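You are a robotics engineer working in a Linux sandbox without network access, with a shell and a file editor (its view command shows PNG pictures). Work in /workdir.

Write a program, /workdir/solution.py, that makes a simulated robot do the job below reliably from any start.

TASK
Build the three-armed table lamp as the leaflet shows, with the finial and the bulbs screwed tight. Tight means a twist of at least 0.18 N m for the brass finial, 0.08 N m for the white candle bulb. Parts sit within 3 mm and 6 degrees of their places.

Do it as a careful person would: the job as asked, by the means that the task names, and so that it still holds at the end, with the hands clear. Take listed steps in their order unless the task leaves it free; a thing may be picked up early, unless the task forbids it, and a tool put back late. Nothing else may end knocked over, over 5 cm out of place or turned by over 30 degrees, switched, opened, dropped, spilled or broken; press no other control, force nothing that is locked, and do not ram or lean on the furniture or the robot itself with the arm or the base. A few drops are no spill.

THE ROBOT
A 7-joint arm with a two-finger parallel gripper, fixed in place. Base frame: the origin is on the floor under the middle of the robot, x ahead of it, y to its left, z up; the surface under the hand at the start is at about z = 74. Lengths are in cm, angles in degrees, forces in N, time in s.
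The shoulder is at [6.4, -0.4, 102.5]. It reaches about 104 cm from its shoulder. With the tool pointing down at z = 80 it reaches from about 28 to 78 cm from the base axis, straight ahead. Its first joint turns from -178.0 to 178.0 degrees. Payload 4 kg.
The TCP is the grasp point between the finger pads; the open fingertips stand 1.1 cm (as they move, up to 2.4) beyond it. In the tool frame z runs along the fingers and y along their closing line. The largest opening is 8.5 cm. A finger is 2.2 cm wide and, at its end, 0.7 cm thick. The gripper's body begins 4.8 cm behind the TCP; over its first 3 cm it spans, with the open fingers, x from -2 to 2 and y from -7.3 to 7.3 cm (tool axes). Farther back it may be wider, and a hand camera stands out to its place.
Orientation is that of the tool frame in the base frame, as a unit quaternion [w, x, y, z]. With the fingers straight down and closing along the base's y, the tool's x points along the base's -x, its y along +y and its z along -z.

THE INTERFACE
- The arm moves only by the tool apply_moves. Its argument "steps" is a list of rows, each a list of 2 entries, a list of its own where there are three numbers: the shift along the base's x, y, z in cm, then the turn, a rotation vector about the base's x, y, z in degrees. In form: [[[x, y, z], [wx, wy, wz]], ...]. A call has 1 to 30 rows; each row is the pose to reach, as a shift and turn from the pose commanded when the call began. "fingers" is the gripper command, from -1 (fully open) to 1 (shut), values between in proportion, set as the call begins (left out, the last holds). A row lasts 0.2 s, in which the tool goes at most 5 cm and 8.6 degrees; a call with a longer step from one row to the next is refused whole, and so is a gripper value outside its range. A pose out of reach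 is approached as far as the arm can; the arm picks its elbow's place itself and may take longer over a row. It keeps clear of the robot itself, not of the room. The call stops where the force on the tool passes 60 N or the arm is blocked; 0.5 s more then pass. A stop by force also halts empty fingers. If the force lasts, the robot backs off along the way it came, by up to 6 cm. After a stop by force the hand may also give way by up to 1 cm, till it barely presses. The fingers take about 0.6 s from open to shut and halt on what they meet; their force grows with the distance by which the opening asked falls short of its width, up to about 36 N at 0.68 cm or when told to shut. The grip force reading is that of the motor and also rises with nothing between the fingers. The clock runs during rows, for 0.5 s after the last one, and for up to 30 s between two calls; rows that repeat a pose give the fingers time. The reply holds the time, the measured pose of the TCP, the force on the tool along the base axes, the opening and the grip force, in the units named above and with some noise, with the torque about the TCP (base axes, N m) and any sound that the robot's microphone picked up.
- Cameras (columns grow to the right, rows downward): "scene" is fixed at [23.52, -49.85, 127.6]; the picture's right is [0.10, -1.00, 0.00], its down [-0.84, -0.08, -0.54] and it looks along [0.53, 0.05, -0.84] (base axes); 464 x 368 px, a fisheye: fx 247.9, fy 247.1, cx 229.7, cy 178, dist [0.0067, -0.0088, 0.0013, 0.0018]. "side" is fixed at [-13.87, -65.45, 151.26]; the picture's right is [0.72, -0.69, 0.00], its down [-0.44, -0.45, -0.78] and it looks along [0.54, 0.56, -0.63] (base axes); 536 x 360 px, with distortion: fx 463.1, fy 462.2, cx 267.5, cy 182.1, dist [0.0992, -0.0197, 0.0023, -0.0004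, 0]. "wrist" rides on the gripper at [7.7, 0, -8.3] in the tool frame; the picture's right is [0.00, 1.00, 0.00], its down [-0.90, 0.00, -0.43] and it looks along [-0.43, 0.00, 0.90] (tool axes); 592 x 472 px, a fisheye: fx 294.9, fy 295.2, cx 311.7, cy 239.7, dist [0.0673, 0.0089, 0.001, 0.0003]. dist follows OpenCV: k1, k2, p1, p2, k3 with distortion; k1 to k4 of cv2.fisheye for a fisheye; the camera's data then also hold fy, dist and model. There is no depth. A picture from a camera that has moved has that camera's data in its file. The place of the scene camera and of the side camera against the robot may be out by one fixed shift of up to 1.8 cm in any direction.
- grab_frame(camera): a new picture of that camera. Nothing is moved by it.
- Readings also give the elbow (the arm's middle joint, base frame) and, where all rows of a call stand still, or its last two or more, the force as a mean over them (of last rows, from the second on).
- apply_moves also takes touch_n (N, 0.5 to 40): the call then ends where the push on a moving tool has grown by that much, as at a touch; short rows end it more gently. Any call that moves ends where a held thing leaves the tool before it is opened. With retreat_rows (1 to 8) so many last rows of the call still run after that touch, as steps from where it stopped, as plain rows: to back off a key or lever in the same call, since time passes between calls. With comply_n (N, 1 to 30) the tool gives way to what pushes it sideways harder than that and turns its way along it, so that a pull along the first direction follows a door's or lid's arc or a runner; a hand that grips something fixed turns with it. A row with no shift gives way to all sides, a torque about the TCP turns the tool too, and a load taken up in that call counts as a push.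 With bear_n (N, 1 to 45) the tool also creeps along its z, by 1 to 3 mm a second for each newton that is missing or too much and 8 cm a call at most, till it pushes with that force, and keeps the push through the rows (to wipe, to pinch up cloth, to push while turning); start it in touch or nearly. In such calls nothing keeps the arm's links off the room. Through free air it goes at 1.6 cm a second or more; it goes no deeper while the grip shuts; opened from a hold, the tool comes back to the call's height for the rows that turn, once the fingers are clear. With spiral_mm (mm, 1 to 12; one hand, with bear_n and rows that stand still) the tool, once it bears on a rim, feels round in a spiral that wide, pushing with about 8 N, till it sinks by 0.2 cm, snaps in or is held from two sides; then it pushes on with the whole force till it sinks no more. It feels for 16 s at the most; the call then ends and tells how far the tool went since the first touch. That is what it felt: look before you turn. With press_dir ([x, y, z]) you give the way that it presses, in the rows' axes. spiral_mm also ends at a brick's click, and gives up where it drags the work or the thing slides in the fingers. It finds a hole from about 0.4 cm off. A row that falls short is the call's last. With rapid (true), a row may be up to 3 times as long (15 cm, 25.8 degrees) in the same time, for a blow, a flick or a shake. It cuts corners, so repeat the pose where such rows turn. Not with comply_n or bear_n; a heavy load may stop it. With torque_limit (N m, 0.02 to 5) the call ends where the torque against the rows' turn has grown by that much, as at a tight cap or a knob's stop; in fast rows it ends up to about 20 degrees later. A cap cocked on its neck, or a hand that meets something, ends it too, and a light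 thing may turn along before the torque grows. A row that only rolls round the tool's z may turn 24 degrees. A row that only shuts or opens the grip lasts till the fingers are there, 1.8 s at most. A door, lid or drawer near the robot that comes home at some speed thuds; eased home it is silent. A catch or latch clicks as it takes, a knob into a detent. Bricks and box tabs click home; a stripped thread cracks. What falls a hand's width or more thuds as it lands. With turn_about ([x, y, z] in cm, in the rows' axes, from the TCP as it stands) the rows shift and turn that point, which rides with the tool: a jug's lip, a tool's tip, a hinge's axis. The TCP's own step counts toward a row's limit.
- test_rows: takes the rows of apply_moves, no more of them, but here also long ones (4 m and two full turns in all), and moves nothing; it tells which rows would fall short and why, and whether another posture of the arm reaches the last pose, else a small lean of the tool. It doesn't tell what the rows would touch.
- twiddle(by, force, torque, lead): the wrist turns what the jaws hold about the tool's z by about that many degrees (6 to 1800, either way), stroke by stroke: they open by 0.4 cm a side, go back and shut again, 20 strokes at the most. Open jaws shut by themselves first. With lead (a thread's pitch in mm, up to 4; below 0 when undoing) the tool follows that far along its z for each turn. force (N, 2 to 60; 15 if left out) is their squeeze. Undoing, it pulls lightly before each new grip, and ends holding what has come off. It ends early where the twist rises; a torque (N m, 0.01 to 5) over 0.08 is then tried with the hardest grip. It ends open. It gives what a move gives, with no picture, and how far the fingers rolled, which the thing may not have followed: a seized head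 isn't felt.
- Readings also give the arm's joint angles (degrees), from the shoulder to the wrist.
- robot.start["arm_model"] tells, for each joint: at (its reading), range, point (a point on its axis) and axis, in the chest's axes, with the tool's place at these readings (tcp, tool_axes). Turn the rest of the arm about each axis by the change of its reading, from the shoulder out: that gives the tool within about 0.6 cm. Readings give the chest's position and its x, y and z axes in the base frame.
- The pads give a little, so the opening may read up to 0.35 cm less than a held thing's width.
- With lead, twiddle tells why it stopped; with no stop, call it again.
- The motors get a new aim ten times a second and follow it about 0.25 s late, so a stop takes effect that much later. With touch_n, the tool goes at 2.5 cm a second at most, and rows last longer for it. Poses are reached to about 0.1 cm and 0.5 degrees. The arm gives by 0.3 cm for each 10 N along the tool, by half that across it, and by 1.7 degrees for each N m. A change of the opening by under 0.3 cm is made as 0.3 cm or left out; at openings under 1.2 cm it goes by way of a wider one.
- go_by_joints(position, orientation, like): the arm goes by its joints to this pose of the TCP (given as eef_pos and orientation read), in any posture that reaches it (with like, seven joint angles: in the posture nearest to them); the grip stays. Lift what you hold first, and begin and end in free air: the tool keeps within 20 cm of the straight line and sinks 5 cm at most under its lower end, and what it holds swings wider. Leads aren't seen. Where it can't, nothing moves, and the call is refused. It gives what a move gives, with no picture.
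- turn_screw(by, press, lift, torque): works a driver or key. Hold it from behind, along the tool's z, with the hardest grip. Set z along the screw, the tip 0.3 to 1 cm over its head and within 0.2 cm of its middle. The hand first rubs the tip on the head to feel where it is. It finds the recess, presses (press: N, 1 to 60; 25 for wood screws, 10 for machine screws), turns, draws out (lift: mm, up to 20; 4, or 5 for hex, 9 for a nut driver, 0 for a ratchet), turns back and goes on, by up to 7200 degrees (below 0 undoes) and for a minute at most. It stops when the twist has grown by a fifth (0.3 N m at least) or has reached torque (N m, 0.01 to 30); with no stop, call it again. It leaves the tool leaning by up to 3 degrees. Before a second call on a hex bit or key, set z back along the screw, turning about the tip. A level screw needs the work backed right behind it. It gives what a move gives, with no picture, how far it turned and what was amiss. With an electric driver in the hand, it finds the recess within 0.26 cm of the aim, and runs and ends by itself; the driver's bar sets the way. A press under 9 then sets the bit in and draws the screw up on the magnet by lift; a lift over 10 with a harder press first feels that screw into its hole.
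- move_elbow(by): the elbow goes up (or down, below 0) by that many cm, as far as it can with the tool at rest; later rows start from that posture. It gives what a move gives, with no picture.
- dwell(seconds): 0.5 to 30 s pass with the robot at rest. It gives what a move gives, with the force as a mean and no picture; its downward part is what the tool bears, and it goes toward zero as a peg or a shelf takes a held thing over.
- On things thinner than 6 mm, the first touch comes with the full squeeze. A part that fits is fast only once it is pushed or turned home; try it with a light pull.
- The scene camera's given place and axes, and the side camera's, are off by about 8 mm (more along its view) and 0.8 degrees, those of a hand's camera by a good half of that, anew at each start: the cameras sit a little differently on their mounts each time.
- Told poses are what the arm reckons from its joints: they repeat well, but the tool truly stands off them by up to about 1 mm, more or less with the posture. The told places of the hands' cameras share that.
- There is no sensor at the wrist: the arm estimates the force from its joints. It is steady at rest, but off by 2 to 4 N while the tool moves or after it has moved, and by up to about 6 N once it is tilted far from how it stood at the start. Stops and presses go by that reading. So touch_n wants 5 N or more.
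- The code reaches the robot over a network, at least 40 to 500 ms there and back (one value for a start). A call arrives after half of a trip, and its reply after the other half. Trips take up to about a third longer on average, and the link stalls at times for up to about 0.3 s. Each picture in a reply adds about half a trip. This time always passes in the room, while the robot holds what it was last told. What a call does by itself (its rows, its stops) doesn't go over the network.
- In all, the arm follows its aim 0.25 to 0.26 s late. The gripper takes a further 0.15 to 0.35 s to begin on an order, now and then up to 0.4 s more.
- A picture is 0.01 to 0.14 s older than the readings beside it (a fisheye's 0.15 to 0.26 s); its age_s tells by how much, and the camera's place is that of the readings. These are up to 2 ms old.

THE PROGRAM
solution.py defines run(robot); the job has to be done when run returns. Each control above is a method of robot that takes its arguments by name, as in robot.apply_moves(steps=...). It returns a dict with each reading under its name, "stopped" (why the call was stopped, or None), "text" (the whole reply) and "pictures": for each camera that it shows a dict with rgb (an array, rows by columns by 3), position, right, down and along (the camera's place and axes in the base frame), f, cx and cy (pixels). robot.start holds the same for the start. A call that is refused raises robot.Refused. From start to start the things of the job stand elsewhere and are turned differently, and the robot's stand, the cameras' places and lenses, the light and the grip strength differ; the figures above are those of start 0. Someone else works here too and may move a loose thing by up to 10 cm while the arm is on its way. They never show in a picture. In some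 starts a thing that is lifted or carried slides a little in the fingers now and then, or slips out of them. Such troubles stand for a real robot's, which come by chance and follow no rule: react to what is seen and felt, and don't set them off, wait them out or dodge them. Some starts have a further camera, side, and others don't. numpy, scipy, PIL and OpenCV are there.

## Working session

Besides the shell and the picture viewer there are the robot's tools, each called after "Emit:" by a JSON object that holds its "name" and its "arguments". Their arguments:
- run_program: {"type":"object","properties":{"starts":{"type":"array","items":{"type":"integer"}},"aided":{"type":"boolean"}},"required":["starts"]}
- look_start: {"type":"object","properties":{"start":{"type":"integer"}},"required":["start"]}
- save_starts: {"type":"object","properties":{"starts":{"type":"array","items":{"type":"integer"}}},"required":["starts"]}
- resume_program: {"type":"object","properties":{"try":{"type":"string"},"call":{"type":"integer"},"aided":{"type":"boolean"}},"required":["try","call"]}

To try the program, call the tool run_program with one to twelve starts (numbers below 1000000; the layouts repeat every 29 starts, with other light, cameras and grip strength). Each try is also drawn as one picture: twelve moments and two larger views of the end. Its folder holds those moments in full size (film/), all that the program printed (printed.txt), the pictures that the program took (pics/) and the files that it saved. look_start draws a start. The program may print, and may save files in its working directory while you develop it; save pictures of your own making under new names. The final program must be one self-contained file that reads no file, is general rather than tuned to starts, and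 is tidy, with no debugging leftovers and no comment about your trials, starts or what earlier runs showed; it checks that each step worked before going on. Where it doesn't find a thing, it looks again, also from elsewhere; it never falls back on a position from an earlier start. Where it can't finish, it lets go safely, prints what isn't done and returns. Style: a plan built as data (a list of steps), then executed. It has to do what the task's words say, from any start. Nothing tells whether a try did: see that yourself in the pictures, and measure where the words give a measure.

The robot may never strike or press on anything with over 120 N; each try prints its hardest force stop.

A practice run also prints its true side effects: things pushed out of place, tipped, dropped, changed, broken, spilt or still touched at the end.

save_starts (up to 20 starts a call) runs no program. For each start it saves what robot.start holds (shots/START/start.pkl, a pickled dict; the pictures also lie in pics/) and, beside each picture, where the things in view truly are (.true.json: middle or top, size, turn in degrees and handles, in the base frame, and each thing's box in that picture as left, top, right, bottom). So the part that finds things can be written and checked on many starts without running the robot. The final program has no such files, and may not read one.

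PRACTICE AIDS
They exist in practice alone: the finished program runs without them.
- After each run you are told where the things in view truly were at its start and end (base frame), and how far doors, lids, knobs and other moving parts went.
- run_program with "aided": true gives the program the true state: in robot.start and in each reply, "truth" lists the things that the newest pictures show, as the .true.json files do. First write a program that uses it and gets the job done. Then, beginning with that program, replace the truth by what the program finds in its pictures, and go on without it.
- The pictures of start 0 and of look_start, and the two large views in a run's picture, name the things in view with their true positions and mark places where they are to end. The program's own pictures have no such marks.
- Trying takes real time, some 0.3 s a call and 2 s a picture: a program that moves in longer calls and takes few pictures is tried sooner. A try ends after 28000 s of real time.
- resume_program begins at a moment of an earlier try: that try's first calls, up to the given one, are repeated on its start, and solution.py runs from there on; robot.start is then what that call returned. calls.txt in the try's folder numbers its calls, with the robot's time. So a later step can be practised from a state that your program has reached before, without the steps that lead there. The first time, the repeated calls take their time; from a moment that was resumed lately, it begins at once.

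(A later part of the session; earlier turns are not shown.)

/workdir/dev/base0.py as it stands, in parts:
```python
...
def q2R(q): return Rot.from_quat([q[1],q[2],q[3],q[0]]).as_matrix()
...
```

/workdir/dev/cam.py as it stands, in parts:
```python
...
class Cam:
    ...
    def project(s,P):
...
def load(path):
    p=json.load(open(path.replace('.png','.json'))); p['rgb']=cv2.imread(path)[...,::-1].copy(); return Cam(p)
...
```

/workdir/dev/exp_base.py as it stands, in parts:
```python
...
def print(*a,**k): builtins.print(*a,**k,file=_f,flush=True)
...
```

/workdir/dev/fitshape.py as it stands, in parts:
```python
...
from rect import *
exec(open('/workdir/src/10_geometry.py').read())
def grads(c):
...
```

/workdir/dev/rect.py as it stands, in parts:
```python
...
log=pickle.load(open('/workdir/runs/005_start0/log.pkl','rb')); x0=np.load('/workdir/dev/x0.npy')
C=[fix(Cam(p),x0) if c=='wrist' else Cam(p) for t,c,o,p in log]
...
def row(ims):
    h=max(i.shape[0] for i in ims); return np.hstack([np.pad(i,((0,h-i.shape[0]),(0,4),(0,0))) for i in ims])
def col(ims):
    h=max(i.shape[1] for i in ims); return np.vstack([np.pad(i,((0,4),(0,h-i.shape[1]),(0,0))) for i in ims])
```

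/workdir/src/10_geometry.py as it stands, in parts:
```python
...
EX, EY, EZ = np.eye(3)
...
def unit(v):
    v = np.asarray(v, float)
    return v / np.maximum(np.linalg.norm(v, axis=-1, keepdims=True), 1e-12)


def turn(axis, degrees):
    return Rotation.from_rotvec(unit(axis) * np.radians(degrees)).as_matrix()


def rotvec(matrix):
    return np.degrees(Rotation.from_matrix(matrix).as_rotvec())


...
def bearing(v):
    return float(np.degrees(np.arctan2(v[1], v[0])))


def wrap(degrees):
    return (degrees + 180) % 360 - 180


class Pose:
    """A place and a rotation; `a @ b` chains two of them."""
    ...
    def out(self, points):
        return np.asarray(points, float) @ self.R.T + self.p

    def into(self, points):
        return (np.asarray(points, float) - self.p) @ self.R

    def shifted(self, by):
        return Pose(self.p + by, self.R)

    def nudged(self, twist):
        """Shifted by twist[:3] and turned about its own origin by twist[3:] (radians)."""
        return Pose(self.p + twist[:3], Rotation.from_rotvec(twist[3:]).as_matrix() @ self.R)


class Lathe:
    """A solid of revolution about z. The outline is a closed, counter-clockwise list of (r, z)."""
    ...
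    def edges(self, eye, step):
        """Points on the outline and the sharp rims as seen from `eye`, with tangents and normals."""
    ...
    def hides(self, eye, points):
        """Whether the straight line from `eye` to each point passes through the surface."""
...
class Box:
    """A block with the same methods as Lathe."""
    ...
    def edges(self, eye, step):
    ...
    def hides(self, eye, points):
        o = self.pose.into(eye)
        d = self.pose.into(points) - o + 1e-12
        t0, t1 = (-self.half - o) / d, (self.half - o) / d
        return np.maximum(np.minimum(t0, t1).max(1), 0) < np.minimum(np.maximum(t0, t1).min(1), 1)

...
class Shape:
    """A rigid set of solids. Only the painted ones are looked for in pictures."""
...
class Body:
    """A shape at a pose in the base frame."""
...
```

```bash
cd /workdir && tail -28 runs/007_start0/calls.txt | cut -c1-160 | tr '\n' ';'; python3 -c "
import pickle
for t,c,o,p in pickle.load(open('runs/007_start0/log.pkl','rb')):
    print(t,o['orientation'],o['eef_pos'],o['joint angles'])
    if t=='tw': print(o['text'][:330])
"
```

```text
117 163.8 s apply_moves;118 165.2 s apply_moves;119 166.2 s apply_moves;120 166.4 s grab_frame;121 168.3 s apply_moves;122 169.4 s dwell;123 169.5 s grab_frame;124 233.2 s twiddle;125 233.3 s grab_frame;126 305.5 s twiddle;127 305.7 s grab_frame;128 306.6 s apply_moves;129 308.3 s apply_moves;130 312.6 s apply_moves;131 314.0 s apply_moves;132 316.4 s apply_moves;133 316.5 s grab_frame;134 318.2 s apply_moves;135 320.4 s apply_moves;136 320.5 s grab_frame;137 322.5 s apply_moves;138 326.1 s apply_moves;139 327.1 s apply_moves;140 327.2 s grab_frame;141 328.7 s apply_moves;142 329.9 s apply_moves;143 330.9 s apply_moves;144 331.1 s grab_frame;pre finial [0.001, 1.0, 0.001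, 0.001] [44.05, -27.01, 83.3] [-28.9, 35.7, 9.9, 100.0, -8.1, 44.8, 42.8]
down finial [0.001, 1.0, 0.001, 0.0] [44.05, -27.01, 77.34] [-29.9, 42.0, 8.4, 102.3, -9.4, 36.2, 43.8]
shut finial [0.002, 1.0, 0.001, 0.001] [44.06, -27.01, 77.36] [-29.9, 42.0, 8.4, 102.4, -9.4, 36.2, 43.9]
hover finial [0.002, 1.0, 0.001, 0.001] [53.0, -5.04, 92.73] [-2.5, 28.4, 5.5, 91.9, -2.9, 59.8, 8.9]
in finial [0.002, 1.0, 0.001, 0.001] [53.04, -5.0, 91.2] [-2.5, 29.5, 5.4, 93.1, -3.0, 57.4, 8.9]
tw [-0.002, 0.345, 0.938, 0.0] [53.01, -5.02, 91.11] [33.5, 45.1, 70.1, 94.3, -44.0, 73.1, -175.2]
time_s: 233.2
eef_pos: [53.01, -5.02, 91.11]
orientation: [-0.002, 0.345, 0.938, 0.0]
contact_force: [-0.9, -0.8, 0.7]
mean force: [-0.67, -0.82, 0.65]
ft_torque: [0.16, 0.0, -0.04]
width: 4.12
grasp_force: 0.0
joint angles: [33.5, 45.1, 70.1, 94.3, -44.0, 73.1, -175.2]
elbow: [31.8, 15.9, 131.71]
chest position: [0.01, -0.0, 10
tw [0.003, 0.346, 0.938, 0.007] [53.02, -5.05, 90.93] [32.6, 43.8, 68.2, 95.3, -43.8, 71.3, -175.2]
time_s: 305.5
eef_pos: [53.02, -5.05, 90.93]
orientation: [0.003, 0.346, 0.938, 0.007]
contact_force: [-1.4, -0.1, -0.2]
mean force: [-1.59, -0.11, -0.27]
ft_torque: [-0.1, -0.11, -0.03]
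width: 4.12
grasp_force: 0.0
joint angles: [32.6, 43.8, 68.2, 95.3, -43.8, 71.3, -175.2]
elbow: [31.39, 15.1, 132.4]
chest position: [0.01, -0.
pre bulb [0.321, 0.421, 0.819, 0.222] [52.06, -58.07, 76.72] [-45.8, 84.6, 70.5, 55.7, -117.8, 92.4, -131.3]
shut bulb [0.321, 0.423, 0.818, 0.221] [49.49, -52.8, 77.36] [-39.5, 81.5, 70.6, 73.8, -116.0, 97.1, -121.5]
hover bulb [0.146, 0.825, 0.354, 0.415] [48.86, -40.89, 79.36] [-57.5, 54.5, 13.9, 103.4, -95.2, 58.1, -167.7]
back bulb [0.144, 0.829, 0.349, 0.413] [44.01, -40.87, 83.05] [-61.3, 48.7, 16.2, 107.4, -89.1, 61.1, -169.3]
```

View /workdir/runs/007_start0/film.png

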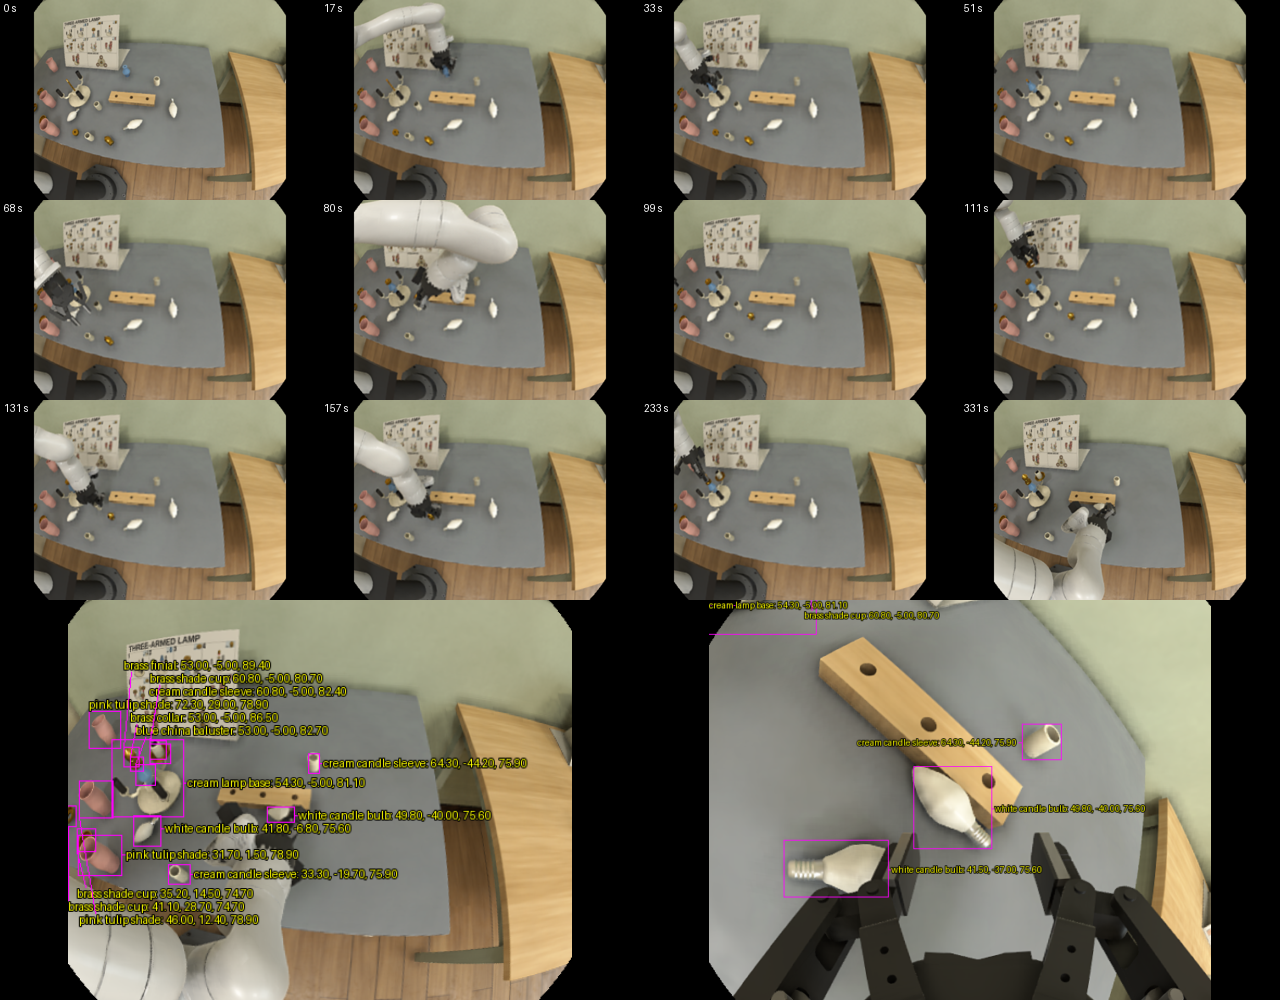

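```bash
cd /workdir && cat > src/20_shapes.py <<'E'

# ---------------------------------------------------------------- the things (cm, each from its foot)

TABLE = 74.0
SOCKETS = [turn(EZ, a) @ EX * 7.8 for a in (0, 120, 240)]
RACK_HOLES = [EY * 7.23 * k for k in (-1, 0, 1)]
LEAFLET_LEAN = turn(EY, 30)


def bar(a, b, width, thickness, across=EX):
    """A box from point a to point b that is `width` wide in the direction `across`."""
    a, b = np.array(a, float), np.array(b, float)
    frame = np.stack([across, np.cross(unit(b - a), across), unit(b - a)], 1)
    return Box((a + b) / 2, (width, thickness, np.linalg.norm(b - a) + .8 * thickness), R=frame)


def tube(inner, outer, bottom, top, paint=None, at=(0, 0, 0)):
    return Lathe([(inner, bottom), (outer, bottom), (outer, top), (inner, top)], paint, at)


def lamp_shape():
    solids = [Lathe([(0, .75), (6.58, .75), (6.58, .98), (1.2, 2), (0, 2)], 'white'),
              Lathe([(0, 2), (1.2, 2), (2.05, 3.9), (1.6, 5.55), (0, 5.55)]),
              Lathe([(0, 5.55), (.35, 5.55), (.35, 14.05), (.12, 14.38), (0, 14.38)], 'brass')]
    for at in SOCKETS:
        solids += [tube(0, .93, 6.5, 10.7, 'black', at),
                   Lathe([(0, 5.3), (.5, 5.3), (1.4, 6), (1.05, 6.48), (0, 6.48)], None, at),
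                   bar(at * .25 + EZ * 4.5, at * .95 + EZ * 4.5, .8, 1.3, np.cross(EZ, unit(at)))]
    return Shape(*solids)


SHAPES = {
    'base': lamp_shape(),
    'baluster': Shape(Lathe([(.42, 0), (1.27, 0), (1.08, .9), (1.92, 2.45), (1.9, 3.05), (.99, 5.5),
                             (1.19, 6.4), (.42, 6.4)], 'blue')),
    'collar': Shape(tube(.41, 1.57, 0, 1.2, 'brass'), step=.4),
    'finial': Shape(Lathe([(0, 0), (1.16, 0), (1.16, 1.4), (1.37, 2.8), (.75, 3.7), (.08, 4.28), (0, 4.28)],
                          'brass'), step=.4),
    'cup': Shape(Lathe([(1.01, 0), (1.5, 0), (2.82, .55), (2.87, 1.44), (2.53, 1.44), (2.48, .65), (1.01, .55)],
                       'brass')),
    'sleeve': Shape(tube(1.01, 1.34, 0, 3.88, 'white'), step=.4),
    'bulb': Shape(Lathe([(0, 1.9), (.62, 1.9), (1.65, 4.1), (1.71, 5.05), (1.37, 6.65), (.73, 8), (.15, 8.72),
                         (0, 8.72)], 'white'),
                  Lathe([(0, 0), (.38, 0), (.6, .35), (.6, 1.9), (0, 1.9)], 'steel')),
    'shade': Shape(Lathe([(2.15, 0), (2.41, 0), (2.42, 1.2), (2.93, 4.5), (2.63, 8.15), (2.9, 9.8), (2.61, 9.8),
                          (2.36, 8.15), (2.66, 4.5), (2.15, 1.2)], 'pink'), step=.8),
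    'rack': Shape(Box(EZ * 1.03, (5, 21.05, 2.06), 'wood'),
                  *[tube(0, .71, 2.06, 2.07, 'black', at) for at in RACK_HOLES], step=1),
    'leaflet': Shape(Box(LEAFLET_LEAN @ (.1, 0, 15), (.2, 42, 30), 'white', LEAFLET_LEAN),
                     Box((9.5, 0, .2), (18, 42, .4)), step=2),
}


def fingertip(width):
    """How far the fingertips stand beyond the TCP at this opening."""
    return np.sqrt(5.75 ** 2 - (width / 2 - .57) ** 2) - 3.3


@functools.lru_cache(maxsize=None)
def finger_shape(width):
    gap, tip = width / 2, fingertip(width)
    swing = np.arctan2(tip + 3.3, gap - .57) - np.radians(57.3)
    solids = []
    for side in (-1, 1):
        inner, outer = (0, side * (gap + .75), tip - 4.45), (0, side * (gap + 2.55), tip - 5.1)
        crank = (0, side * (3.06 + 3.18 * np.cos(swing)), 3.18 * np.sin(swing) - 8.35)
        solids += [Box((0, side * (gap + .37), tip - 1.875), (2.2, .74, 3.75)),
                   bar((0, side * (gap + .55), tip - 1.4), (0, side * (gap + 1.1), tip - 3.8), 1.6, .9),
                   bar(inner, outer, 2.8, 1.3), bar(outer, crank, 2.8, 1.2),
                   bar((0, side * 1.32, -7.75), inner, 3.9, 1.2)]
    return Shape(*solids, Box((0, 0, -8.3), (3.8, 8, 3.8)))


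WRIST_SHAPE = Shape(Lathe([(0, -37), (6, -37), (6, -26), (4.4, -22), (4.4, -9.6), (2.6, -7.2), (0, -7.2)]),
                    Box((6.2, 0, -14.3), (6, 10, 5.6)), Box((-4.9, 0, -11), (3, 5.4, 5.8)),
                    Box((8.3, 0, -9.6), (3.3, 3.3, 3.3), R=turn(EY, -25.5)), step=1.1)

E
cat > /tmp/c.py <<'E'
import sys; sys.path.insert(0,'dev')
from rect import *
exec(open('src/10_geometry.py').read()); exec(open('src/20_shapes.py').read())
ims=[]
for i,box,s in [(31,(165,0,130,170),3),(33,(155,0,130,170),3),(34,(406,70,130,170),3),(16,(0,250,592,222),1),(36,(0,250,592,222),1)]:
    o=log[i][2]; T=Pose(o['eef_pos'],q2R(o['orientation'])); c=C[i]; x,y,w,h=box
    im=cv2.resize((255*(c.rgb[y:y+h,x:x+w,::-1]/255.)**.6).astype(np.uint8),None,fx=s,fy=s,interpolation=cv2.INTER_CUBIC)
    for sh in (finger_shape(o['width']),WRIST_SHAPE)[:1 if s==1 else 2]:
        b=Body('',T,sh)
        for so in sh.solids:
            P,_,N=so.edges(T.into(c.pos),.08); P=T.out(P); N=N@T.R.T
            P=P[~b.hides(c.pos,P+N*.03)]
            for p in (c.project(P)-[x,y]+.5)*s-.5: cv2.circle(im,tuple(np.round(p).astype(int)),0,(0,255,0),-1)
    ims.append(im)
cv2.imwrite('v/a.png',col([row(ims[:3]),row(ims[3:])]))
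print({k:len(v.skin) for k,v in SHAPES.items()},len(WRIST_SHAPE.skin),len(finger_shape(3).skin))
E
python3 /tmp/c.py
```

```text
{'base': 1910, 'baluster': 311, 'collar': 192, 'finial': 262, 'cup': 292, 'sleeve': 418, 'bulb': 234, 'shade': 658, 'rack': 417, 'leaflet': 1144} 1471 1884
```

View /workdir/v/a.png

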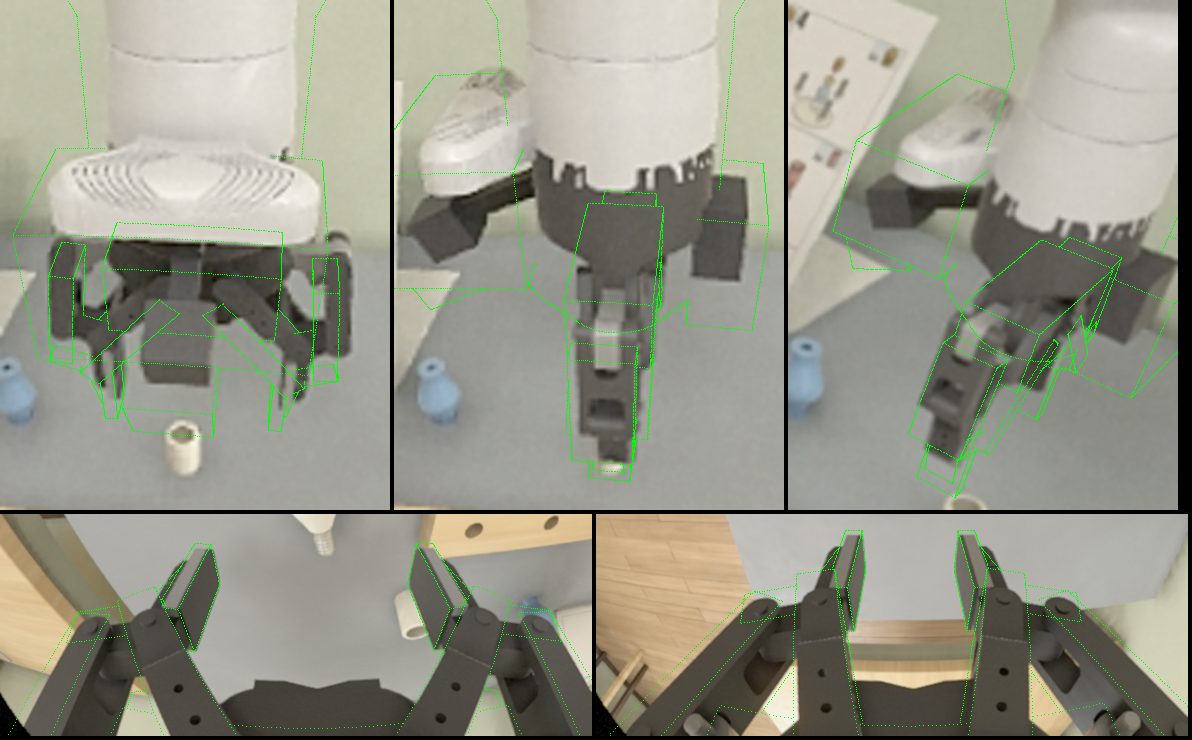

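```bash
cd /workdir && sed -i 's/return Shape(\*solids, Box((0, 0, -8.3), (3.8, 8, 3.8)))/return Shape(*solids, Box((0, 0, -8.3), (6.4, 5, 4.1)))/' src/20_shapes.py && cat > src/40_arm.py <<'E'

# ---------------------------------------------------------------- the arm

class Setback(Exception):
    """A step went wrong in a way that a new look and a new try may mend."""


def about_y(degrees):
    c, s = np.cos(np.radians(degrees)), np.sin(np.radians(degrees))
    return np.array([[c, 0, s], [0, 1, 0], [-s, 0, c]])


def about_z(degrees):
    c, s = np.cos(np.radians(degrees)), np.sin(np.radians(degrees))
    return np.array([[c, -s, 0], [s, c, 0], [0, 0, 1]])


def euler_zyz(R, sign):
    """Angles a, b, c with R = about_z(a) about_y(b) about_z(c), where b has the given sign."""
    return np.degrees([np.arctan2(sign * R[1, 2], sign * R[0, 2]), sign * np.arccos(np.clip(R[2, 2], -1, 1)),
                       np.arctan2(sign * R[2, 1], -sign * R[2, 0])])


def hand_down(heading):
    """Fingers straight down, with the camera's side of the hand toward `heading`."""
    return about_z(heading) @ np.diag([1., -1., -1.])


class Kinematics:
    """The arm as a ball shoulder, an elbow and a ball wrist."""
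    LOW = np.array([-150, -110, -120, 17, -150, -112, -165])
    HIGH = np.array([150, 110, 120, 142, 150, 112, 165])

    def __init__(self, start):
        model = start['arm_model']
        point = np.array(model['point'])
        shoulder = np.array([*point[0, :2], point[1, 2]])
        self.shoulder = shoulder + start['chest position']
        self.upper, self.fore, self.hand = np.linalg.norm(
            np.diff([shoulder, point[3], point[5], model['tcp']], axis=0), axis=1)

    def forward(self, q):
        """The tool's pose, the wrist and the elbow."""
        R = about_z(q[0]) @ about_y(q[1]) @ about_z(-q[2])
        elbow = self.shoulder + R[:, 2] * self.upper
        R = R @ about_y(q[3])
        wrist = elbow + R[:, 2] * self.fore
        R = R @ about_z(-q[4]) @ about_y(q[5]) @ about_z(180 - q[6])
        return Pose(wrist + R[:, 2] * self.hand, R), wrist, elbow

    def inverse(self, tool, swivel=0, bend=1):
        """Joint angles with the elbow swung aside by `swivel` and the wrist bent one way, or None."""
        reach = tool.p - tool.axis * self.hand - self.shoulder
        cosine = (reach @ reach - self.upper ** 2 - self.fore ** 2) / (2 * self.upper * self.fore)
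        if abs(cosine) >= 1:
            return None
        elbow = np.arccos(cosine)
        lean = np.arctan2(np.hypot(*reach[:2]), reach[2]) - np.arctan2(
            self.fore * np.sin(elbow), self.upper + self.fore * cosine)
        R = about_z(bearing(reach)) @ about_y(np.degrees(lean))
        if swivel:
            R = turn(reach, swivel) @ R
        upper = min((euler_zyz(R, sign) for sign in (1, -1)), key=lambda angles: abs(angles[2]))
        wrist = euler_zyz((R @ about_y(np.degrees(elbow))).T @ tool.R @ about_z(180), bend)
        q = np.array([*upper * (1, 1, -1), np.degrees(elbow), *wrist * (-1, 1, -1)])
        return q if ((q > self.LOW) & (q < self.HIGH)).all() else None

    def strain(self, q):
        """How awkward a posture is: near joint limits, with the elbow aside or the wrist straight."""
        room = np.minimum(q - self.LOW, self.HIGH - q)
        return ((np.maximum(0, 1 - room / 20) ** 2).sum() + (q[2] / 50) ** 2 + .3 * (q[4] / 90) ** 2
                + .3 * (q[6] / 90) ** 2 + 3 * max(0, 1 - abs(q[5]) / 22) ** 2 + .3 * (q[5] < 0))

    def postures(self, *tools):
        """Ways to pass through these nearby poses in one posture: rows of joint angles, the easiest first."""
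        ways = []
        for swivel, bend in itertools.product((0, 25, -25), (1, -1)):
            way = list(itertools.takewhile(lambda q: q is not None, (self.inverse(t, swivel, bend) for t in tools)))
            if len(way) == len(tools) and np.ptp(way, axis=0).max() < 50:
                ways.append(np.array(way))
        return sorted(ways, key=lambda way: max(map(self.strain, way)))

    def raised(self, q, by):
        """A posture near q with the tool higher by this much, drawn in where the reach ends."""
        tool = self.forward(q)[0]
        inward = unit((self.shoulder - tool.p) * (1, 1, 0))
        for drawn in range(0, 30, 2):
            ways = [way[0] for way in self.postures(tool.shifted(EZ * by + inward * drawn))]
            if ways:
                return min(ways, key=lambda other: np.linalg.norm(other - q))
        return q


class Arm:
    """The robot's controls, with the commanded pose kept track of."""

    def __init__(self, robot):
        self.robot, self.reading = robot, robot.start
        self.aim = self.tool

    @property
    def tool(self):
        return Pose(self.reading['eef_pos'], Rotation.from_quat(np.roll(self.reading['orientation'], -1)).as_matrix())

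    @property
    def joints(self):
        return np.array(self.reading['joint angles'], float)

    @property
    def width(self):
        return float(self.reading['width'])

    def _arrived(self, target):
        return np.linalg.norm(self.tool.p - target.p) < .6 and np.linalg.norm(rotvec(self.tool.R @ target.R.T)) < 2

    def swing(self, target, joints):
        """Go by the joints through free air."""
        quaternion = np.roll(Rotation.from_matrix(target.R).as_quat(), 1)
        try:
            self.reading = self.robot.go_by_joints(position=target.p.tolist(), orientation=quaternion.tolist(),
                                                   like=[float(angle) for angle in joints])
        except self.robot.Refused as refusal:
            raise Setback(f'the arm refused a move ({refusal})') from None
        if self.reading['stopped'] or not self._arrived(target):
            self.aim = self.tool
            raise Setback(f'a move ended early ({self.reading["stopped"]})')
        self.aim = target

    def line(self, target, step=2.5, turn_step=6, rest=0, **options):
        """Go straight to the target. Tells whether the tool got there without a stop."""
        shift, spin = target.p - self.aim.p, rotvec(target.R @ self.aim.R.T)
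        count = int(np.clip(np.ceil(max(np.linalg.norm(shift) / step, np.linalg.norm(spin) / turn_step)), 1, 30 - rest))
        shares = np.minimum(np.arange(1, count + rest + 1) / count, 1)
        self.reading = self.robot.apply_moves(steps=[[(shift * s).tolist(), (spin * s).tolist()] for s in shares],
                                              **options)
        if not self.reading['stopped'] and self._arrived(target):
            self.aim = target
            return True
        share = np.clip((self.tool.p - self.aim.p) @ shift / max(shift @ shift, 1e-9), 0, 1)
        self.aim = self.aim.nudged(np.r_[shift, np.radians(spin)] * share)
        if not self._arrived(self.aim):
            self.aim = self.tool
        return False

    @staticmethod
    def opening(width):
        """The gripper command for an opening in cm."""
        return float(np.clip(1 - width / 4.25, -1, 1))

    def set_fingers(self, width):
        self.line(self.aim, fingers=self.opening(width))

E
cat > dev/exp2.py <<'E'
import pickle, builtins, time
_f=open('out.txt','w'); _t0=time.time()
def print(*a,**k): builtins.print(*a,**k,file=_f,flush=True)
class X:
    def __init__(s,robot): s.r=robot; s.a=Arm(robot); s.log=[]; s.k=Kinematics(START0)
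    def snap(s,tag,cam='wrist'):
        o=s.r.grab_frame(camera=cam); s.log.append((tag,cam,{k:v for k,v in s.a.reading.items() if k not in('pictures',)},o['pictures'][cam])); pickle.dump(s.log,open('log.pkl','wb'))
    def say(s,tag,name=None):
        o=s.a.reading
        known=('stopped','text','time_s','eef_pos','orientation','contact_force','ft_torque','width','grasp_force','joint angles','elbow',"joints allow a turn about the tool's z of",'chest position','chest axes','truth','pictures','mean force','arm_model')
        print(tag,o['time_s'],int(time.time()-_t0),o['eef_pos'],'F',o['contact_force'],'T',o['ft_torque'],'w',o['width'],'j',np.round(o['joint angles']).astype(int).tolist(),(o['stopped'] or '')[:150],{k:v for k,v in o.items() if k not in known and not k.startswith('stopped')} or '',end='')
        if name:
            for n in (name,'base'):
                ts=[t for t in o.get('truth',[]) if n in t['name']]
                if ts:
                    t=min(ts,key=lambda t:np.linalg.norm(np.array(t['centre'])-o['eef_pos'])); print(' |',t['centre'],t['yaw'],t['tilt'],end='')
        print()
    def go(s,T):
        s.a.swing(T,s.k.postures(T)[0][0])
    def up(s,d,**k): return s.a.line(s.a.aim.shifted(EZ*d),**k)
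START0={'chest position':[0,0,102.49],'arm_model':{'point': [[6.0, 0.0, -12.84], [6.38, -0.38, 0.0], [11.13, 3.46, 20.14], [14.96, 8.19, 40.29], [27.67, 23.18, 33.32], [34.36, 30.58, 29.77], [34.35, 30.59, 13.03]],'tcp': [34.35, 30.58, -1.18]}}
E
cat src/10_geometry.py src/20_shapes.py src/40_arm.py dev/exp2.py > solution.py; cat >> solution.py <<'E'
def run(robot):
    x=X(robot); a=x.a; L=np.array([53.0,-5.0]); S=L+SOCKETS[2][:2]
    a.reading=robot.twiddle(by=1800,force=20,torque=.22,lead=1.); a.aim=a.tool; x.say('tw','finial'); print([l for l in a.reading['text'].split('\n')][13:]); x.snap('tw')
    x.up(7)
    R=about_z(-171.2)@about_y(97); B=Pose(np.array([50.44,-52.5,75.6])-R[:,2]*4.7,R)
    R=about_z(8.8)@about_y(-48)@hand_down(0); G=Pose(B.out([0,0,4.7])-R[:,2]*1.4,R)
    x.go(Pose([52,-28,98],hand_down(0))); x.go(G.shifted(EZ*10)); x.say('pre'); x.snap('pre bulb'); a.set_fingers(5.5); x.snap('pre bulb'); a.line(G); x.say('down','bulb'); a.set_fingers(0); x.say('shut','bulb'); x.snap('shut bulb')
    held=G.inverse()@B; x.up(14)
    R=about_z(30)@about_y(-49)@hand_down(0); P=Pose(np.array([*S,74+10.7+1.5])-R@held.p,R)
    x.go(P.shifted(EZ*5)); x.say('via','bulb'); a.line(P,rest=1); x.say('hover','bulb'); x.snap('hover bulb')
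    x.up(-4,step=.25,touch_n=5); x.say('in','bulb'); x.snap('in bulb'); a.set_fingers(5.5); x.say('open','bulb'); x.up(8); x.say('up','bulb'); x.snap('up bulb')
    zb=min([t for t in a.reading['truth'] if 'bulb' in t['name']],key=lambda t:t['tilt'])['centre'][2]-4.4
    if zb<80: return
    T=Pose([*S,zb+5.6],hand_down(-165+0)); 
    T=min([Pose([*S,zb+5.6],hand_down(h)) for h in range(0,360,10) if x.k.inverse(Pose([*S,zb+5.6],hand_down(h))) is not None],key=lambda T:-x.k.inverse(T)[6])
    a.swing(T.shifted(EZ*8),x.k.inverse(T.shifted(EZ*8))); x.snap('top bulb'); a.line(T); x.say('down','bulb')
    for i in range(2):
        a.reading=robot.twiddle(by=1800,force=20,torque=.11,lead=2.5); a.aim=a.tool; x.say('tw','bulb'); print([l for l in a.reading['text'].split('\n')][13:]); x.snap('tw')
    x.up(8); x.snap('done')
E
```

```text
(no output)
```

Emit:
{"name": "resume_program", "arguments": {"try": "007_start0", "call": 127, "aided": true}}

```text
start 0: the program crashed; ended at 367 s after 13 calls; force stops 0; side effects: wr lamp bulb is still touched; picture: runs/008_start0/film.png
truly, at the start (base frame, cm): cream lamp base middle [54.3, -5.0, 81.1], turned -90.0 degrees; blue china baluster middle [68.7, -28.0, 77.2], turned -107.0 degrees; brass collar middle [34.1, -11.0, 74.6], turned -135.0 degrees; brass shade cup middle [35.2, 14.5, 74.7], turned 2.0 degrees; cream candle sleeve middle [64.3, -44.2, 75.9], turned -107.0 degrees; pink tulip shade middle [72.3, 29.0, 78.9], turned -150.0 degrees; brass shade cup middle [41.1, 28.7, 74.7], turned -171.0 degrees; cream candle sleeve middle [48.1, -19.2, 75.9], turned -178.0 degrees; pink tulip shade middle [31.7, 1.5, 78.9], turned -153.0 degrees; brass shade cup middle [52.9, 30.8, 74.7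], turned 21.0 degrees; cream candle sleeve middle [33.3, -19.7, 75.9], turned 150.0 degrees; pink tulip shade middle [46.0, 12.4, 78.9], turned 32.0 degrees; brass finial middle [33.7, -28.4, 75.4], turned -122.0 degrees; white candle bulb middle [41.5, -37.0, 75.6], turned 26.0 degrees; white candle bulb middle [41.8, -6.8, 75.6], turned -140.0 degrees; white candle bulb middle [50.9, -52.5, 75.6], turned -94.0 degrees
truly, at the end (base frame, cm): cream lamp base middle [54.3, -5.0, 81.1], turned -90.0 degrees; blue china baluster middle [53.0, -5.0, 82.7], turned -107.0 degrees; brass collar middle [53.1, -5.0, 86.5], turned -136.0 degrees; brass shade cup middle [35.2, 14.5, 74.7], turned 2.0 degrees; cream candle sleeve middle [64.3, -44.2, 75.9], turned -107.0 degrees; pink tulip shade middle [72.3, 29.0, 78.9], turned -150.0 degrees; brass shade cup middle [41.1, 28.7, 74.7], turned -171.0 degrees; cream candle sleeve middle [60.8, -5.0, 82.4], turned -179.0 degrees; pink tulip shade middle [31.7, 1.5, 78.9], turned -153.0 degrees; brass shade cup middle [60.8, -5.1, 80.7], turned 22.0 degrees; cream candle sleeve middle [33.3, -19.7, 75.9], turned 150.0 degrees; pink tulip shade middle [46.0, 12.4, 78.9], turned 32.0 degrees; brass finial middle [53.0, -5.0, 89.2], turned -92.0 degrees; white candle bulb middle [41.5, -37.0, 75.6], turned 26.0 degrees; white candle bulb middle [41.8, -6.8, 75.6], turned -140.0 degrees; white candle bulb middle [50.9, -52.4, 89.6], turned -94.0 degrees
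Traceback (most recent call last):
  File "solution.py", line 480, in run
    x.go(P.shifted(EZ*5)); x.say('via','bulb'); a.line(P,rest=1); x.say('hover','bulb'); x.snap('hover bulb')
    ~~~~^^^^^^^^^^^^^^^^^
  File "solution.py", line 468, in go
    s.a.swing(T,s.k.postures(T)[0][0])
    ~~~~~~~~~^^^^^^^^^^^^^^^^^^^^^^^^^
  File "solution.py", line 420, in swing
    raise Setback(f'the arm refused a move ({refusal})') from None
<run_path>.Setback: the arm refused a move (it found no way there; nothing moved)
```

```bash
cd /workdir; cat runs/008_start0*/out.txt | cut -c1-620
```

```text
tw 345.8 208 [52.98, -5.03, 90.88] F [-1.4, -0.9, -0.5] T [0.07, -0.29, 0.04] w 4.07 j [20, 34, 43, 96, -27, 60, -105] the twist at the wrist rose to the torque asked for {'fingers rolled': 321.0, 'strokes': 4} | [53.0, -5.0, 89.2] -92.0 0 | [54.3, -5.0, 81.1] -90.0 0
['strokes: 4', 'stopped: the twist at the wrist rose to the torque asked for']
pre 360.2 214 [49.43, -52.64, 86.57] F [-0.3, 0.6, 1.4] T [-0.15, 0.07, -0.02] w 4.07 j [-71, 56, -2, 71, -57, 58, 113]  
down 363.4 216 [49.44, -52.69, 76.51] F [-0.4, 0.9, 1.9] T [-0.2, 0.12, -0.03] w 5.47 j [-72, 66, -5, 71, -60, 52, 122]   | [50.9, -52.5, 75.6] -94.0 97 | [54.3, -5.0, 81.1] -90.0 0
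shut 364.8 217 [49.45, -52.66, 76.53] F [-0.1, 1.1, 2.0] T [-0.26, 0.16, -0.1] w 3.31 j [-72, 66, -5, 71, -60, 52, 122]   | [50.9, -52.4, 75.6] -94.0 97 | [54.3, -5.0, 81.1] -90.0 0
```

```bash
cd /workdir && python3 - <<'E'
s=open('dev/exp2.py').read()
s=s.replace("        s.a.swing(T,s.k.postures(T)[0][0])\n","""        q0=s.a.joints; q=min([w[0] for w in s.k.postures(T)],key=lambda q:s.k.strain(q)+abs(q-q0).max()/200)
        print('go',q0.round(),q.round(),[s.k.forward(v)[0].p.round(0).tolist() for v in np.linspace(q0,q,5)])
        try: s.a.swing(T,q)
        except Setback as e:
            print(e); m=(q0+q)/2; m=s.k.raised(m,max(0,T.p[2]-s.k.forward(m)[0].p[2])); s.a.swing(s.k.forward(m)[0],m); s.a.swing(T,q)
""")
open('dev/exp2.py','w').write(s)
E
cat src/10_geometry.py src/20_shapes.py src/40_arm.py dev/exp2.py > solution.py; cat >> solution.py <<'E'
def run(robot):
    x=X(robot); a=x.a; L=np.array([53.0,-5.0]); S=L+SOCKETS[2][:2]
    R=about_z(-171.2)@about_y(97); B=Pose(np.array([50.44,-52.5,75.6])-R[:,2]*4.7,R)
    R=about_z(8.8)@about_y(-48)@hand_down(0); G=Pose(B.out([0,0,4.7])-R[:,2]*1.4,R)
    held=G.inverse()@B; x.up(6)
    R=about_z(50)@about_y(-49)@hand_down(0); P=Pose(np.array([*S,74+10.7+1.5])-R@held.p,R)
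    x.go(P.shifted(EZ*7)); x.say('via','bulb'); a.line(P,rest=1); x.say('hover','bulb'); x.snap('hover bulb')
    x.up(-4,step=.25,touch_n=5); x.say('in','bulb'); x.snap('in bulb'); a.set_fingers(5.5); x.say('open','bulb'); x.up(8); x.say('up','bulb'); x.snap('up bulb')
    zb=min([t for t in a.reading['truth'] if 'bulb' in t['name']],key=lambda t:t['tilt'])['centre'][2]-4.4
    if zb<80: return
    T=min([Pose([*S,zb+5.6],hand_down(h)) for h in range(0,360,10) if x.k.inverse(Pose([*S,zb+5.6],hand_down(h))) is not None],key=lambda T:-x.k.inverse(T)[6])
    x.go(T.shifted(EZ*8)); x.snap('top bulb'); a.line(T); x.say('down','bulb')
    for i in range(2):
        a.reading=robot.twiddle(by=1800,force=20,torque=.11,lead=2.5); a.aim=a.tool; x.say('tw','bulb'); x.snap('tw')
    x.up(8); x.snap('done')
    # is the base loose?
    S=L+SOCKETS[1][:2]; x.go(Pose([*S,98],hand_down(100))); a.set_fingers(3.5); a.line(Pose([*S,74+10.2],a.aim.R)); a.set_fingers(0); x.say('hold socket','bulb')
    a.line(a.aim.shifted(unit(SOCKETS[1])*2),step=.15,touch_n=25); x.say('pull','bulb'); a.set_fingers(3.5); x.say('open','bulb'); x.up(12); x.say('up','bulb')
E
```

```text
(no output)
```

Emit:
{"name": "resume_program", "arguments": {"try": "008_start0", "call": 139, "aided": true}}

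```text
start 0: the program ran to its end; ended at 379 s after 9 calls; force stops 0; side effects: none; picture: runs/009_start0/film.png
truly, at the start (base frame, cm): cream lamp base middle [54.3, -5.0, 81.1], turned -90.0 degrees; blue china baluster middle [68.7, -28.0, 77.2], turned -107.0 degrees; brass collar middle [34.1, -11.0, 74.6], turned -135.0 degrees; brass shade cup middle [35.2, 14.5, 74.7], turned 2.0 degrees; cream candle sleeve middle [64.3, -44.2, 75.9], turned -107.0 degrees; pink tulip shade middle [72.3, 29.0, 78.9], turned -150.0 degrees; brass shade cup middle [41.1, 28.7, 74.7], turned -171.0 degrees; cream candle sleeve middle [48.1, -19.2, 75.9], turned -178.0 degrees; pink tulip shade middle [31.7, 1.5, 78.9], turned -153.0 degrees; brass shade cup middle [52.9, 30.8, 74.7], turned 21.0 degrees; cream candle sleeve middle [33.3, -19.7, 75.9], turned 150.0 degrees; pink tulip shade middle [46.0, 12.4, 78.9], turned 32.0 degrees; brass finial middle [33.7, -28.4, 75.4], turned -122.0 degrees; white candle bulb middle [41.5, -37.0, 75.6], turned 26.0 degrees; white candle bulb middle [41.8, -6.8, 75.6], turned -140.0 degrees; white candle bulb middle [50.9, -52.5, 75.6], turned -94.0 degrees
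truly, at the end (base frame, cm): cream lamp base middle [54.3, -5.0, 81.1], turned -90.0 degrees; blue china baluster middle [53.0, -5.0, 82.7], turned -107.0 degrees; brass collar middle [53.1, -5.0, 86.5], turned -136.0 degrees; brass shade cup middle [35.2, 14.5, 74.7], turned 2.0 degrees; cream candle sleeve middle [64.3, -44.2, 75.9], turned -107.0 degrees; pink tulip shade middle [72.3, 29.0, 78.9], turned -150.0 degrees; brass shade cup middle [41.1, 28.7, 74.7], turned -171.0 degrees; cream candle sleeve middle [60.8, -5.0, 82.4], turned -179.0 degrees; pink tulip shade middle [31.7, 1.5, 78.9], turned -153.0 degrees; brass shade cup middle [60.8, -5.1, 80.7], turned 22.0 degrees; cream candle sleeve middle [33.3, -19.7, 75.9], turned 150.0 degrees; pink tulip shade middle [46.0, 12.4, 78.9], turned 32.0 degrees; brass finial middle [53.0, -5.0, 89.2], turned -92.0 degrees; white candle bulb middle [41.5, -37.0, 75.6], turned 26.0 degrees; white candle bulb middle [41.8, -6.8, 75.6], turned -140.0 degrees; white candle bulb middle [51.1, -15.2, 75.5], turned -99.0 degrees
```

```bash
cd /workdir; cat runs/009_start0*/out.txt | cut -c1-420
```

```text
go [-70.  48.   0.  67. -53.  65. 102.] [-54.  32.  -0. 109. -53.  67. 139.] [[49.0, -53.0, 97.0], [50.0, -44.0, 95.0], [50.0, -35.0, 94.0], [48.0, -25.0, 94.0], [45.0, -16.0, 93.0]]
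via 370.8 48 [45.44, -16.09, 93.53] F [1.8, -1.4, 0.9] T [-0.01, 0.0, 0.29] w 3.31 j [-55, 32, -1, 109, -52, 66, 138]   | [46.4, -14.9, 92.6] -55.0 97 | [54.3, -5.0, 81.1] -90.0 0
hover 372.2 48 [45.45, -16.12, 86.45] F [1.7, 0.0, 1.3] T [-0.13, 0.18, 0.2] w 3.31 j [-56, 40, -3, 112, -56, 59, 148]   | [46.4, -14.9, 85.5] -55.0 98 | [54.3, -5.0, 81.1] -90.0 0
in 375.6 52 [45.48, -16.07, 83.92] F [3.0, -1.1, 0.7] T [-0.01, 0.14, 0.36] w 3.29 j [-57, 44, -3, 112, -58, 57, 151] stopped in row 13: the force on the tool changed by as much as was asked; the commanded pose now lies on the row's line, as far along as the tool got  | [46.4, -14.9, 83.2] -100.0 126 | [54.3, -5.0, 81.1] -90.0 0
open 377.0 54 [45.5, -16.09, 83.91] F [3.0, -1.0, 1.2] T [-0.07, 0.17, 0.38] w 5.52 j [-57, 44, -3, 112, -58, 57, 152]   | [51.2, -15.1, 75.5] -99.0 78 | [54.3, -5.0, 81.1] -90.0 0
up 378.4 54 [45.48, -16.18, 91.93] F [0.7, 0.3, -0.6] T [0.0, -0.04, -0.05] w 5.52 j [-56, 34, -2, 110, -53, 64, 140]   | [51.1, -15.2, 75.5] -99.0 78 | [54.3, -5.0, 81.1] -90.0 0
```

```bash
cd /workdir && python3 - <<'E'
s=open('solution.py').read()
s=s.replace("R=about_z(50)@about_y(-49)@hand_down(0); P=Pose(np.array([*S,74+10.7+1.5])-R@held.p,R)","P=min([Pose([*S,74+10.7+1.5],about_z(h))@held.inverse() for h in range(0,360,5)],key=lambda P:abs(wrap(bearing(P.axis)-70)))")
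open('solution.py','w').write(s)
E
```

```text
(no output)
```

Emit:
{"name": "resume_program", "arguments": {"try": "008_start0", "call": 139, "aided": true}}

```text
start 0: the program ran to its end; ended at 504 s after 25 calls; force stops 0; side effects: none; picture: runs/010_start0/film.png
truly, at the start (base frame, cm): cream lamp base middle [54.3, -5.0, 81.1], turned -90.0 degrees; blue china baluster middle [68.7, -28.0, 77.2], turned -107.0 degrees; brass collar middle [34.1, -11.0, 74.6], turned -135.0 degrees; brass shade cup middle [35.2, 14.5, 74.7], turned 2.0 degrees; cream candle sleeve middle [64.3, -44.2, 75.9], turned -107.0 degrees; pink tulip shade middle [72.3, 29.0, 78.9], turned -150.0 degrees; brass shade cup middle [41.1, 28.7, 74.7], turned -171.0 degrees; cream candle sleeve middle [48.1, -19.2, 75.9], turned -178.0 degrees; pink tulip shade middle [31.7, 1.5, 78.9], turned -153.0 degrees; brass shade cup middle [52.9, 30.8, 74.7], turned 21.0 degrees; cream candle sleeve middle [33.3, -19.7, 75.9], turned 150.0 degrees; pink tulip shade middle [46.0, 12.4, 78.9], turned 32.0 degrees; brass finial middle [33.7, -28.4, 75.4], turned -122.0 degrees; white candle bulb middle [41.5, -37.0, 75.6], turned 26.0 degrees; white candle bulb middle [41.8, -6.8, 75.6], turned -140.0 degrees; white candle bulb middle [50.9, -52.5, 75.6], turned -94.0 degrees
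truly, at the end (base frame, cm): cream lamp base middle [53.7, -3.8, 81.1], turned -90.0 degrees; blue china baluster middle [52.4, -3.8, 82.7], turned -107.0 degrees; brass collar middle [52.4, -3.8, 86.5], turned -135.0 degrees; brass shade cup middle [35.2, 14.5, 74.7], turned 2.0 degrees; cream candle sleeve middle [64.3, -44.2, 75.9], turned -107.0 degrees; pink tulip shade middle [72.3, 29.0, 78.9], turned -150.0 degrees; brass shade cup middle [41.1, 28.7, 74.7], turned -171.0 degrees; cream candle sleeve middle [60.1, -3.8, 82.4], turned -178.0 degrees; pink tulip shade middle [31.7, 1.5, 78.9], turned -153.0 degrees; brass shade cup middle [60.2, -3.8, 80.7], turned 22.0 degrees; cream candle sleeve middle [33.3, -19.7, 75.9], turned 150.0 degrees; pink tulip shade middle [46.0, 12.4, 78.9], turned 32.0 degrees; brass finial middle [52.4, -3.8, 89.2], turned -92.0 degrees; white candle bulb middle [41.5, -37.0, 75.6], turned 26.0 degrees; white candle bulb middle [41.8, -6.8, 75.6], turned -140.0 degrees; white candle bulb middle [48.5, -10.6, 87.1], turned -129.0 degrees
```

```bash
cd /workdir; cat runs/010_start0*/out.txt | cut -c1-420
```

```text
go [-70.  48.   0.  67. -53.  65. 102.] [-45.  34.  -0.  92. -44.  83. -48.] [[49.0, -53.0, 97.0], [52.0, -42.0, 97.0], [53.0, -32.0, 97.0], [52.0, -22.0, 98.0], [49.0, -13.0, 99.0]]
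via 377.7 7 [48.76, -12.72, 98.83] F [0.7, -2.3, 0.2] T [0.13, -0.15, 0.13] w 3.31 j [-44, 34, 1, 92, -44, 84, -47]   | [49.2, -11.7, 97.5] -137.0 1 | [54.3, -5.0, 81.1] -90.0 0
hover 379.1 8 [48.7, -12.74, 91.77] F [0.9, -0.8, 0.5] T [-0.09, 0.01, 0.21] w 3.31 j [-44, 40, 1, 96, -45, 76, -40]   | [49.1, -11.7, 90.4] -137.0 1 | [54.3, -5.0, 81.1] -90.0 0
in 382.5 11 [48.7, -12.82, 89.23] F [0.7, 0.1, 0.6] T [-0.09, -0.02, 0.23] w 3.31 j [-45, 43, 1, 97, -46, 74, -37] stopped in row 13: the force on the tool changed by as much as was asked; the commanded pose now lies on the row's line, as far along as the tool got  | [49.1, -11.8, 87.9] -137.0 0 | [54.3, -5.0, 81.1] -90.0 0
open 383.9 13 [48.78, -12.71, 89.21] F [1.6, 0.0, 0.3] T [-0.12, 0.01, 0.23] w 5.57 j [-44, 43, 1, 96, -46, 74, -38]   | [49.1, -11.8, 87.9] -137.0 0 | [54.3, -5.0, 81.1] -90.0 0
up 385.3 14 [48.76, -12.77, 97.25] F [0.5, -0.7, -2.4] T [0.16, -0.16, -0.04] w 5.57 j [-44, 35, 2, 93, -44, 82, -46]   | [49.1, -11.8, 87.9] -137.0 0 | [54.3, -5.0, 81.1] -90.0 0
go [-44.  35.   2.  93. -44.  82. -46.] [-15.  23.  -0.  92.  -0.  65. 155.] [[49.0, -13.0, 97.0], [47.0, -11.0, 96.0], [46.0, -11.0, 95.0], [47.0, -11.0, 95.0], [49.0, -12.0, 97.0]]
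down 398.0 20 [49.1, -11.74, 88.99] F [-0.2, -0.1, 0.4] T [-0.11, -0.03, 0.11] w 5.57 j [-16, 28, 0, 100, 0, 52, 155]   | [49.1, -11.8, 87.9] -137.0 0 | [54.3, -5.0, 81.1] -90.0 0
tw 465.1 74 [49.15, -11.78, 88.43] F [-0.3, 0.9, -0.2] T [-0.15, -0.05, 0.24] w 4.88 j [18, 36, 51, 102, -33, 58, -124]  {'fingers rolled': 1030.0, 'strokes': 6} | [49.1, -11.8, 87.1] -87.0 0 | [54.3, -5.0, 81.1] -90.0 0
tw 479.5 87 [49.12, -11.8, 88.46] F [-0.8, 0.1, 0.2] T [-0.06, -0.13, 0.03] w 4.92 j [15, 34, 46, 102, -30, 56, -108] the twist at the wrist rose to the torque asked for {'fingers rolled': 32.0, 'strokes': 2} | [49.1, -11.8, 87.1] -129.0 0 | [54.3, -5.0, 81.1] -90.0 0
go [  18.   28.   50.   95.  -23.   68. -114.] [ 2. 20. -0. 94. -0. 66. 98.] [[48.0, -12.0, 97.0], [48.0, -8.0, 96.0], [48.0, -5.0, 96.0], [49.0, -2.0, 97.0], [49.0, 2.0, 98.0]]
hold socket 497.2 94 [49.06, 1.76, 84.2] F [-1.1, 0.0, 0.5] T [-0.04, 0.12, 0.34] w 1.96 j [2, 32, -1, 106, 1, 43, 97]   | [49.1, -11.8, 87.1] -129.0 0 | [54.3, -5.0, 81.1] -90.0 0
pull 500.7 100 [48.4, 2.97, 84.18] F [4.5, -9.7, 0.1] T [-0.09, -0.32, -0.02] w 1.96 j [4, 31, -1, 108, 1, 41, 94]   | [48.5, -10.6, 87.1] -129.0 0 | [53.7, -3.8, 81.1] -90.0 0
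open 502.1 102 [48.4, 2.98, 84.18] F [0.2, -1.1, 0.1] T [0.19, -0.15, 0.07] w 3.52 j [4, 31, -1, 108, 1, 41, 94]   | [48.5, -10.6, 87.1] -129.0 0 | [53.7, -3.8, 81.1] -90.0 0
up 503.9 103 [48.05, 3.48, 96.25] F [-1.7, -0.3, 0.5] T [-0.04, -0.33, -0.08] w 3.52 j [3, 20, -3, 98, 1, 62, 94]   | [48.5, -10.6, 87.1] -129.0 0 | [53.7, -3.8, 81.1] -90.0 0
```

```bash
cd /workdir && cat src/10_geometry.py src/20_shapes.py src/40_arm.py dev/exp2.py > solution.py; cat >> solution.py <<'E'
def run(robot):
    x=X(robot); a=x.a; k=x.k
    s=1 if a.joints[6]>0 else -1
    for side in (s,-s):
        for az in (70,45,20,-5,-30):
            az*=side; T=Pose(k.shoulder+about_z(az)@[55,0,3.5],hand_down(az+90*side)); x.go(T); x.snap('survey')
    a.reading=robot.dwell(seconds=.5); x.snap('again')
    L=np.array([t for t in robot.start['truth'] if 'base' in t['name']][0]['centre']); az=bearing(L-k.shoulder)
    for h,tilt in ((0,35),(90*s,25)):
        R=about_z(az+h)@about_y(-tilt*(1 if h==0 else -1))@hand_down(0); c=L-R@[-.43,0,.9]*27; x.go(Pose(c-R@[7.7,0,-8.3],R)); x.snap('lamp')
    pickle.dump({k:v for k,v in robot.start.items()},open('start.pkl','wb'))
E
```

```text
(no output)
```

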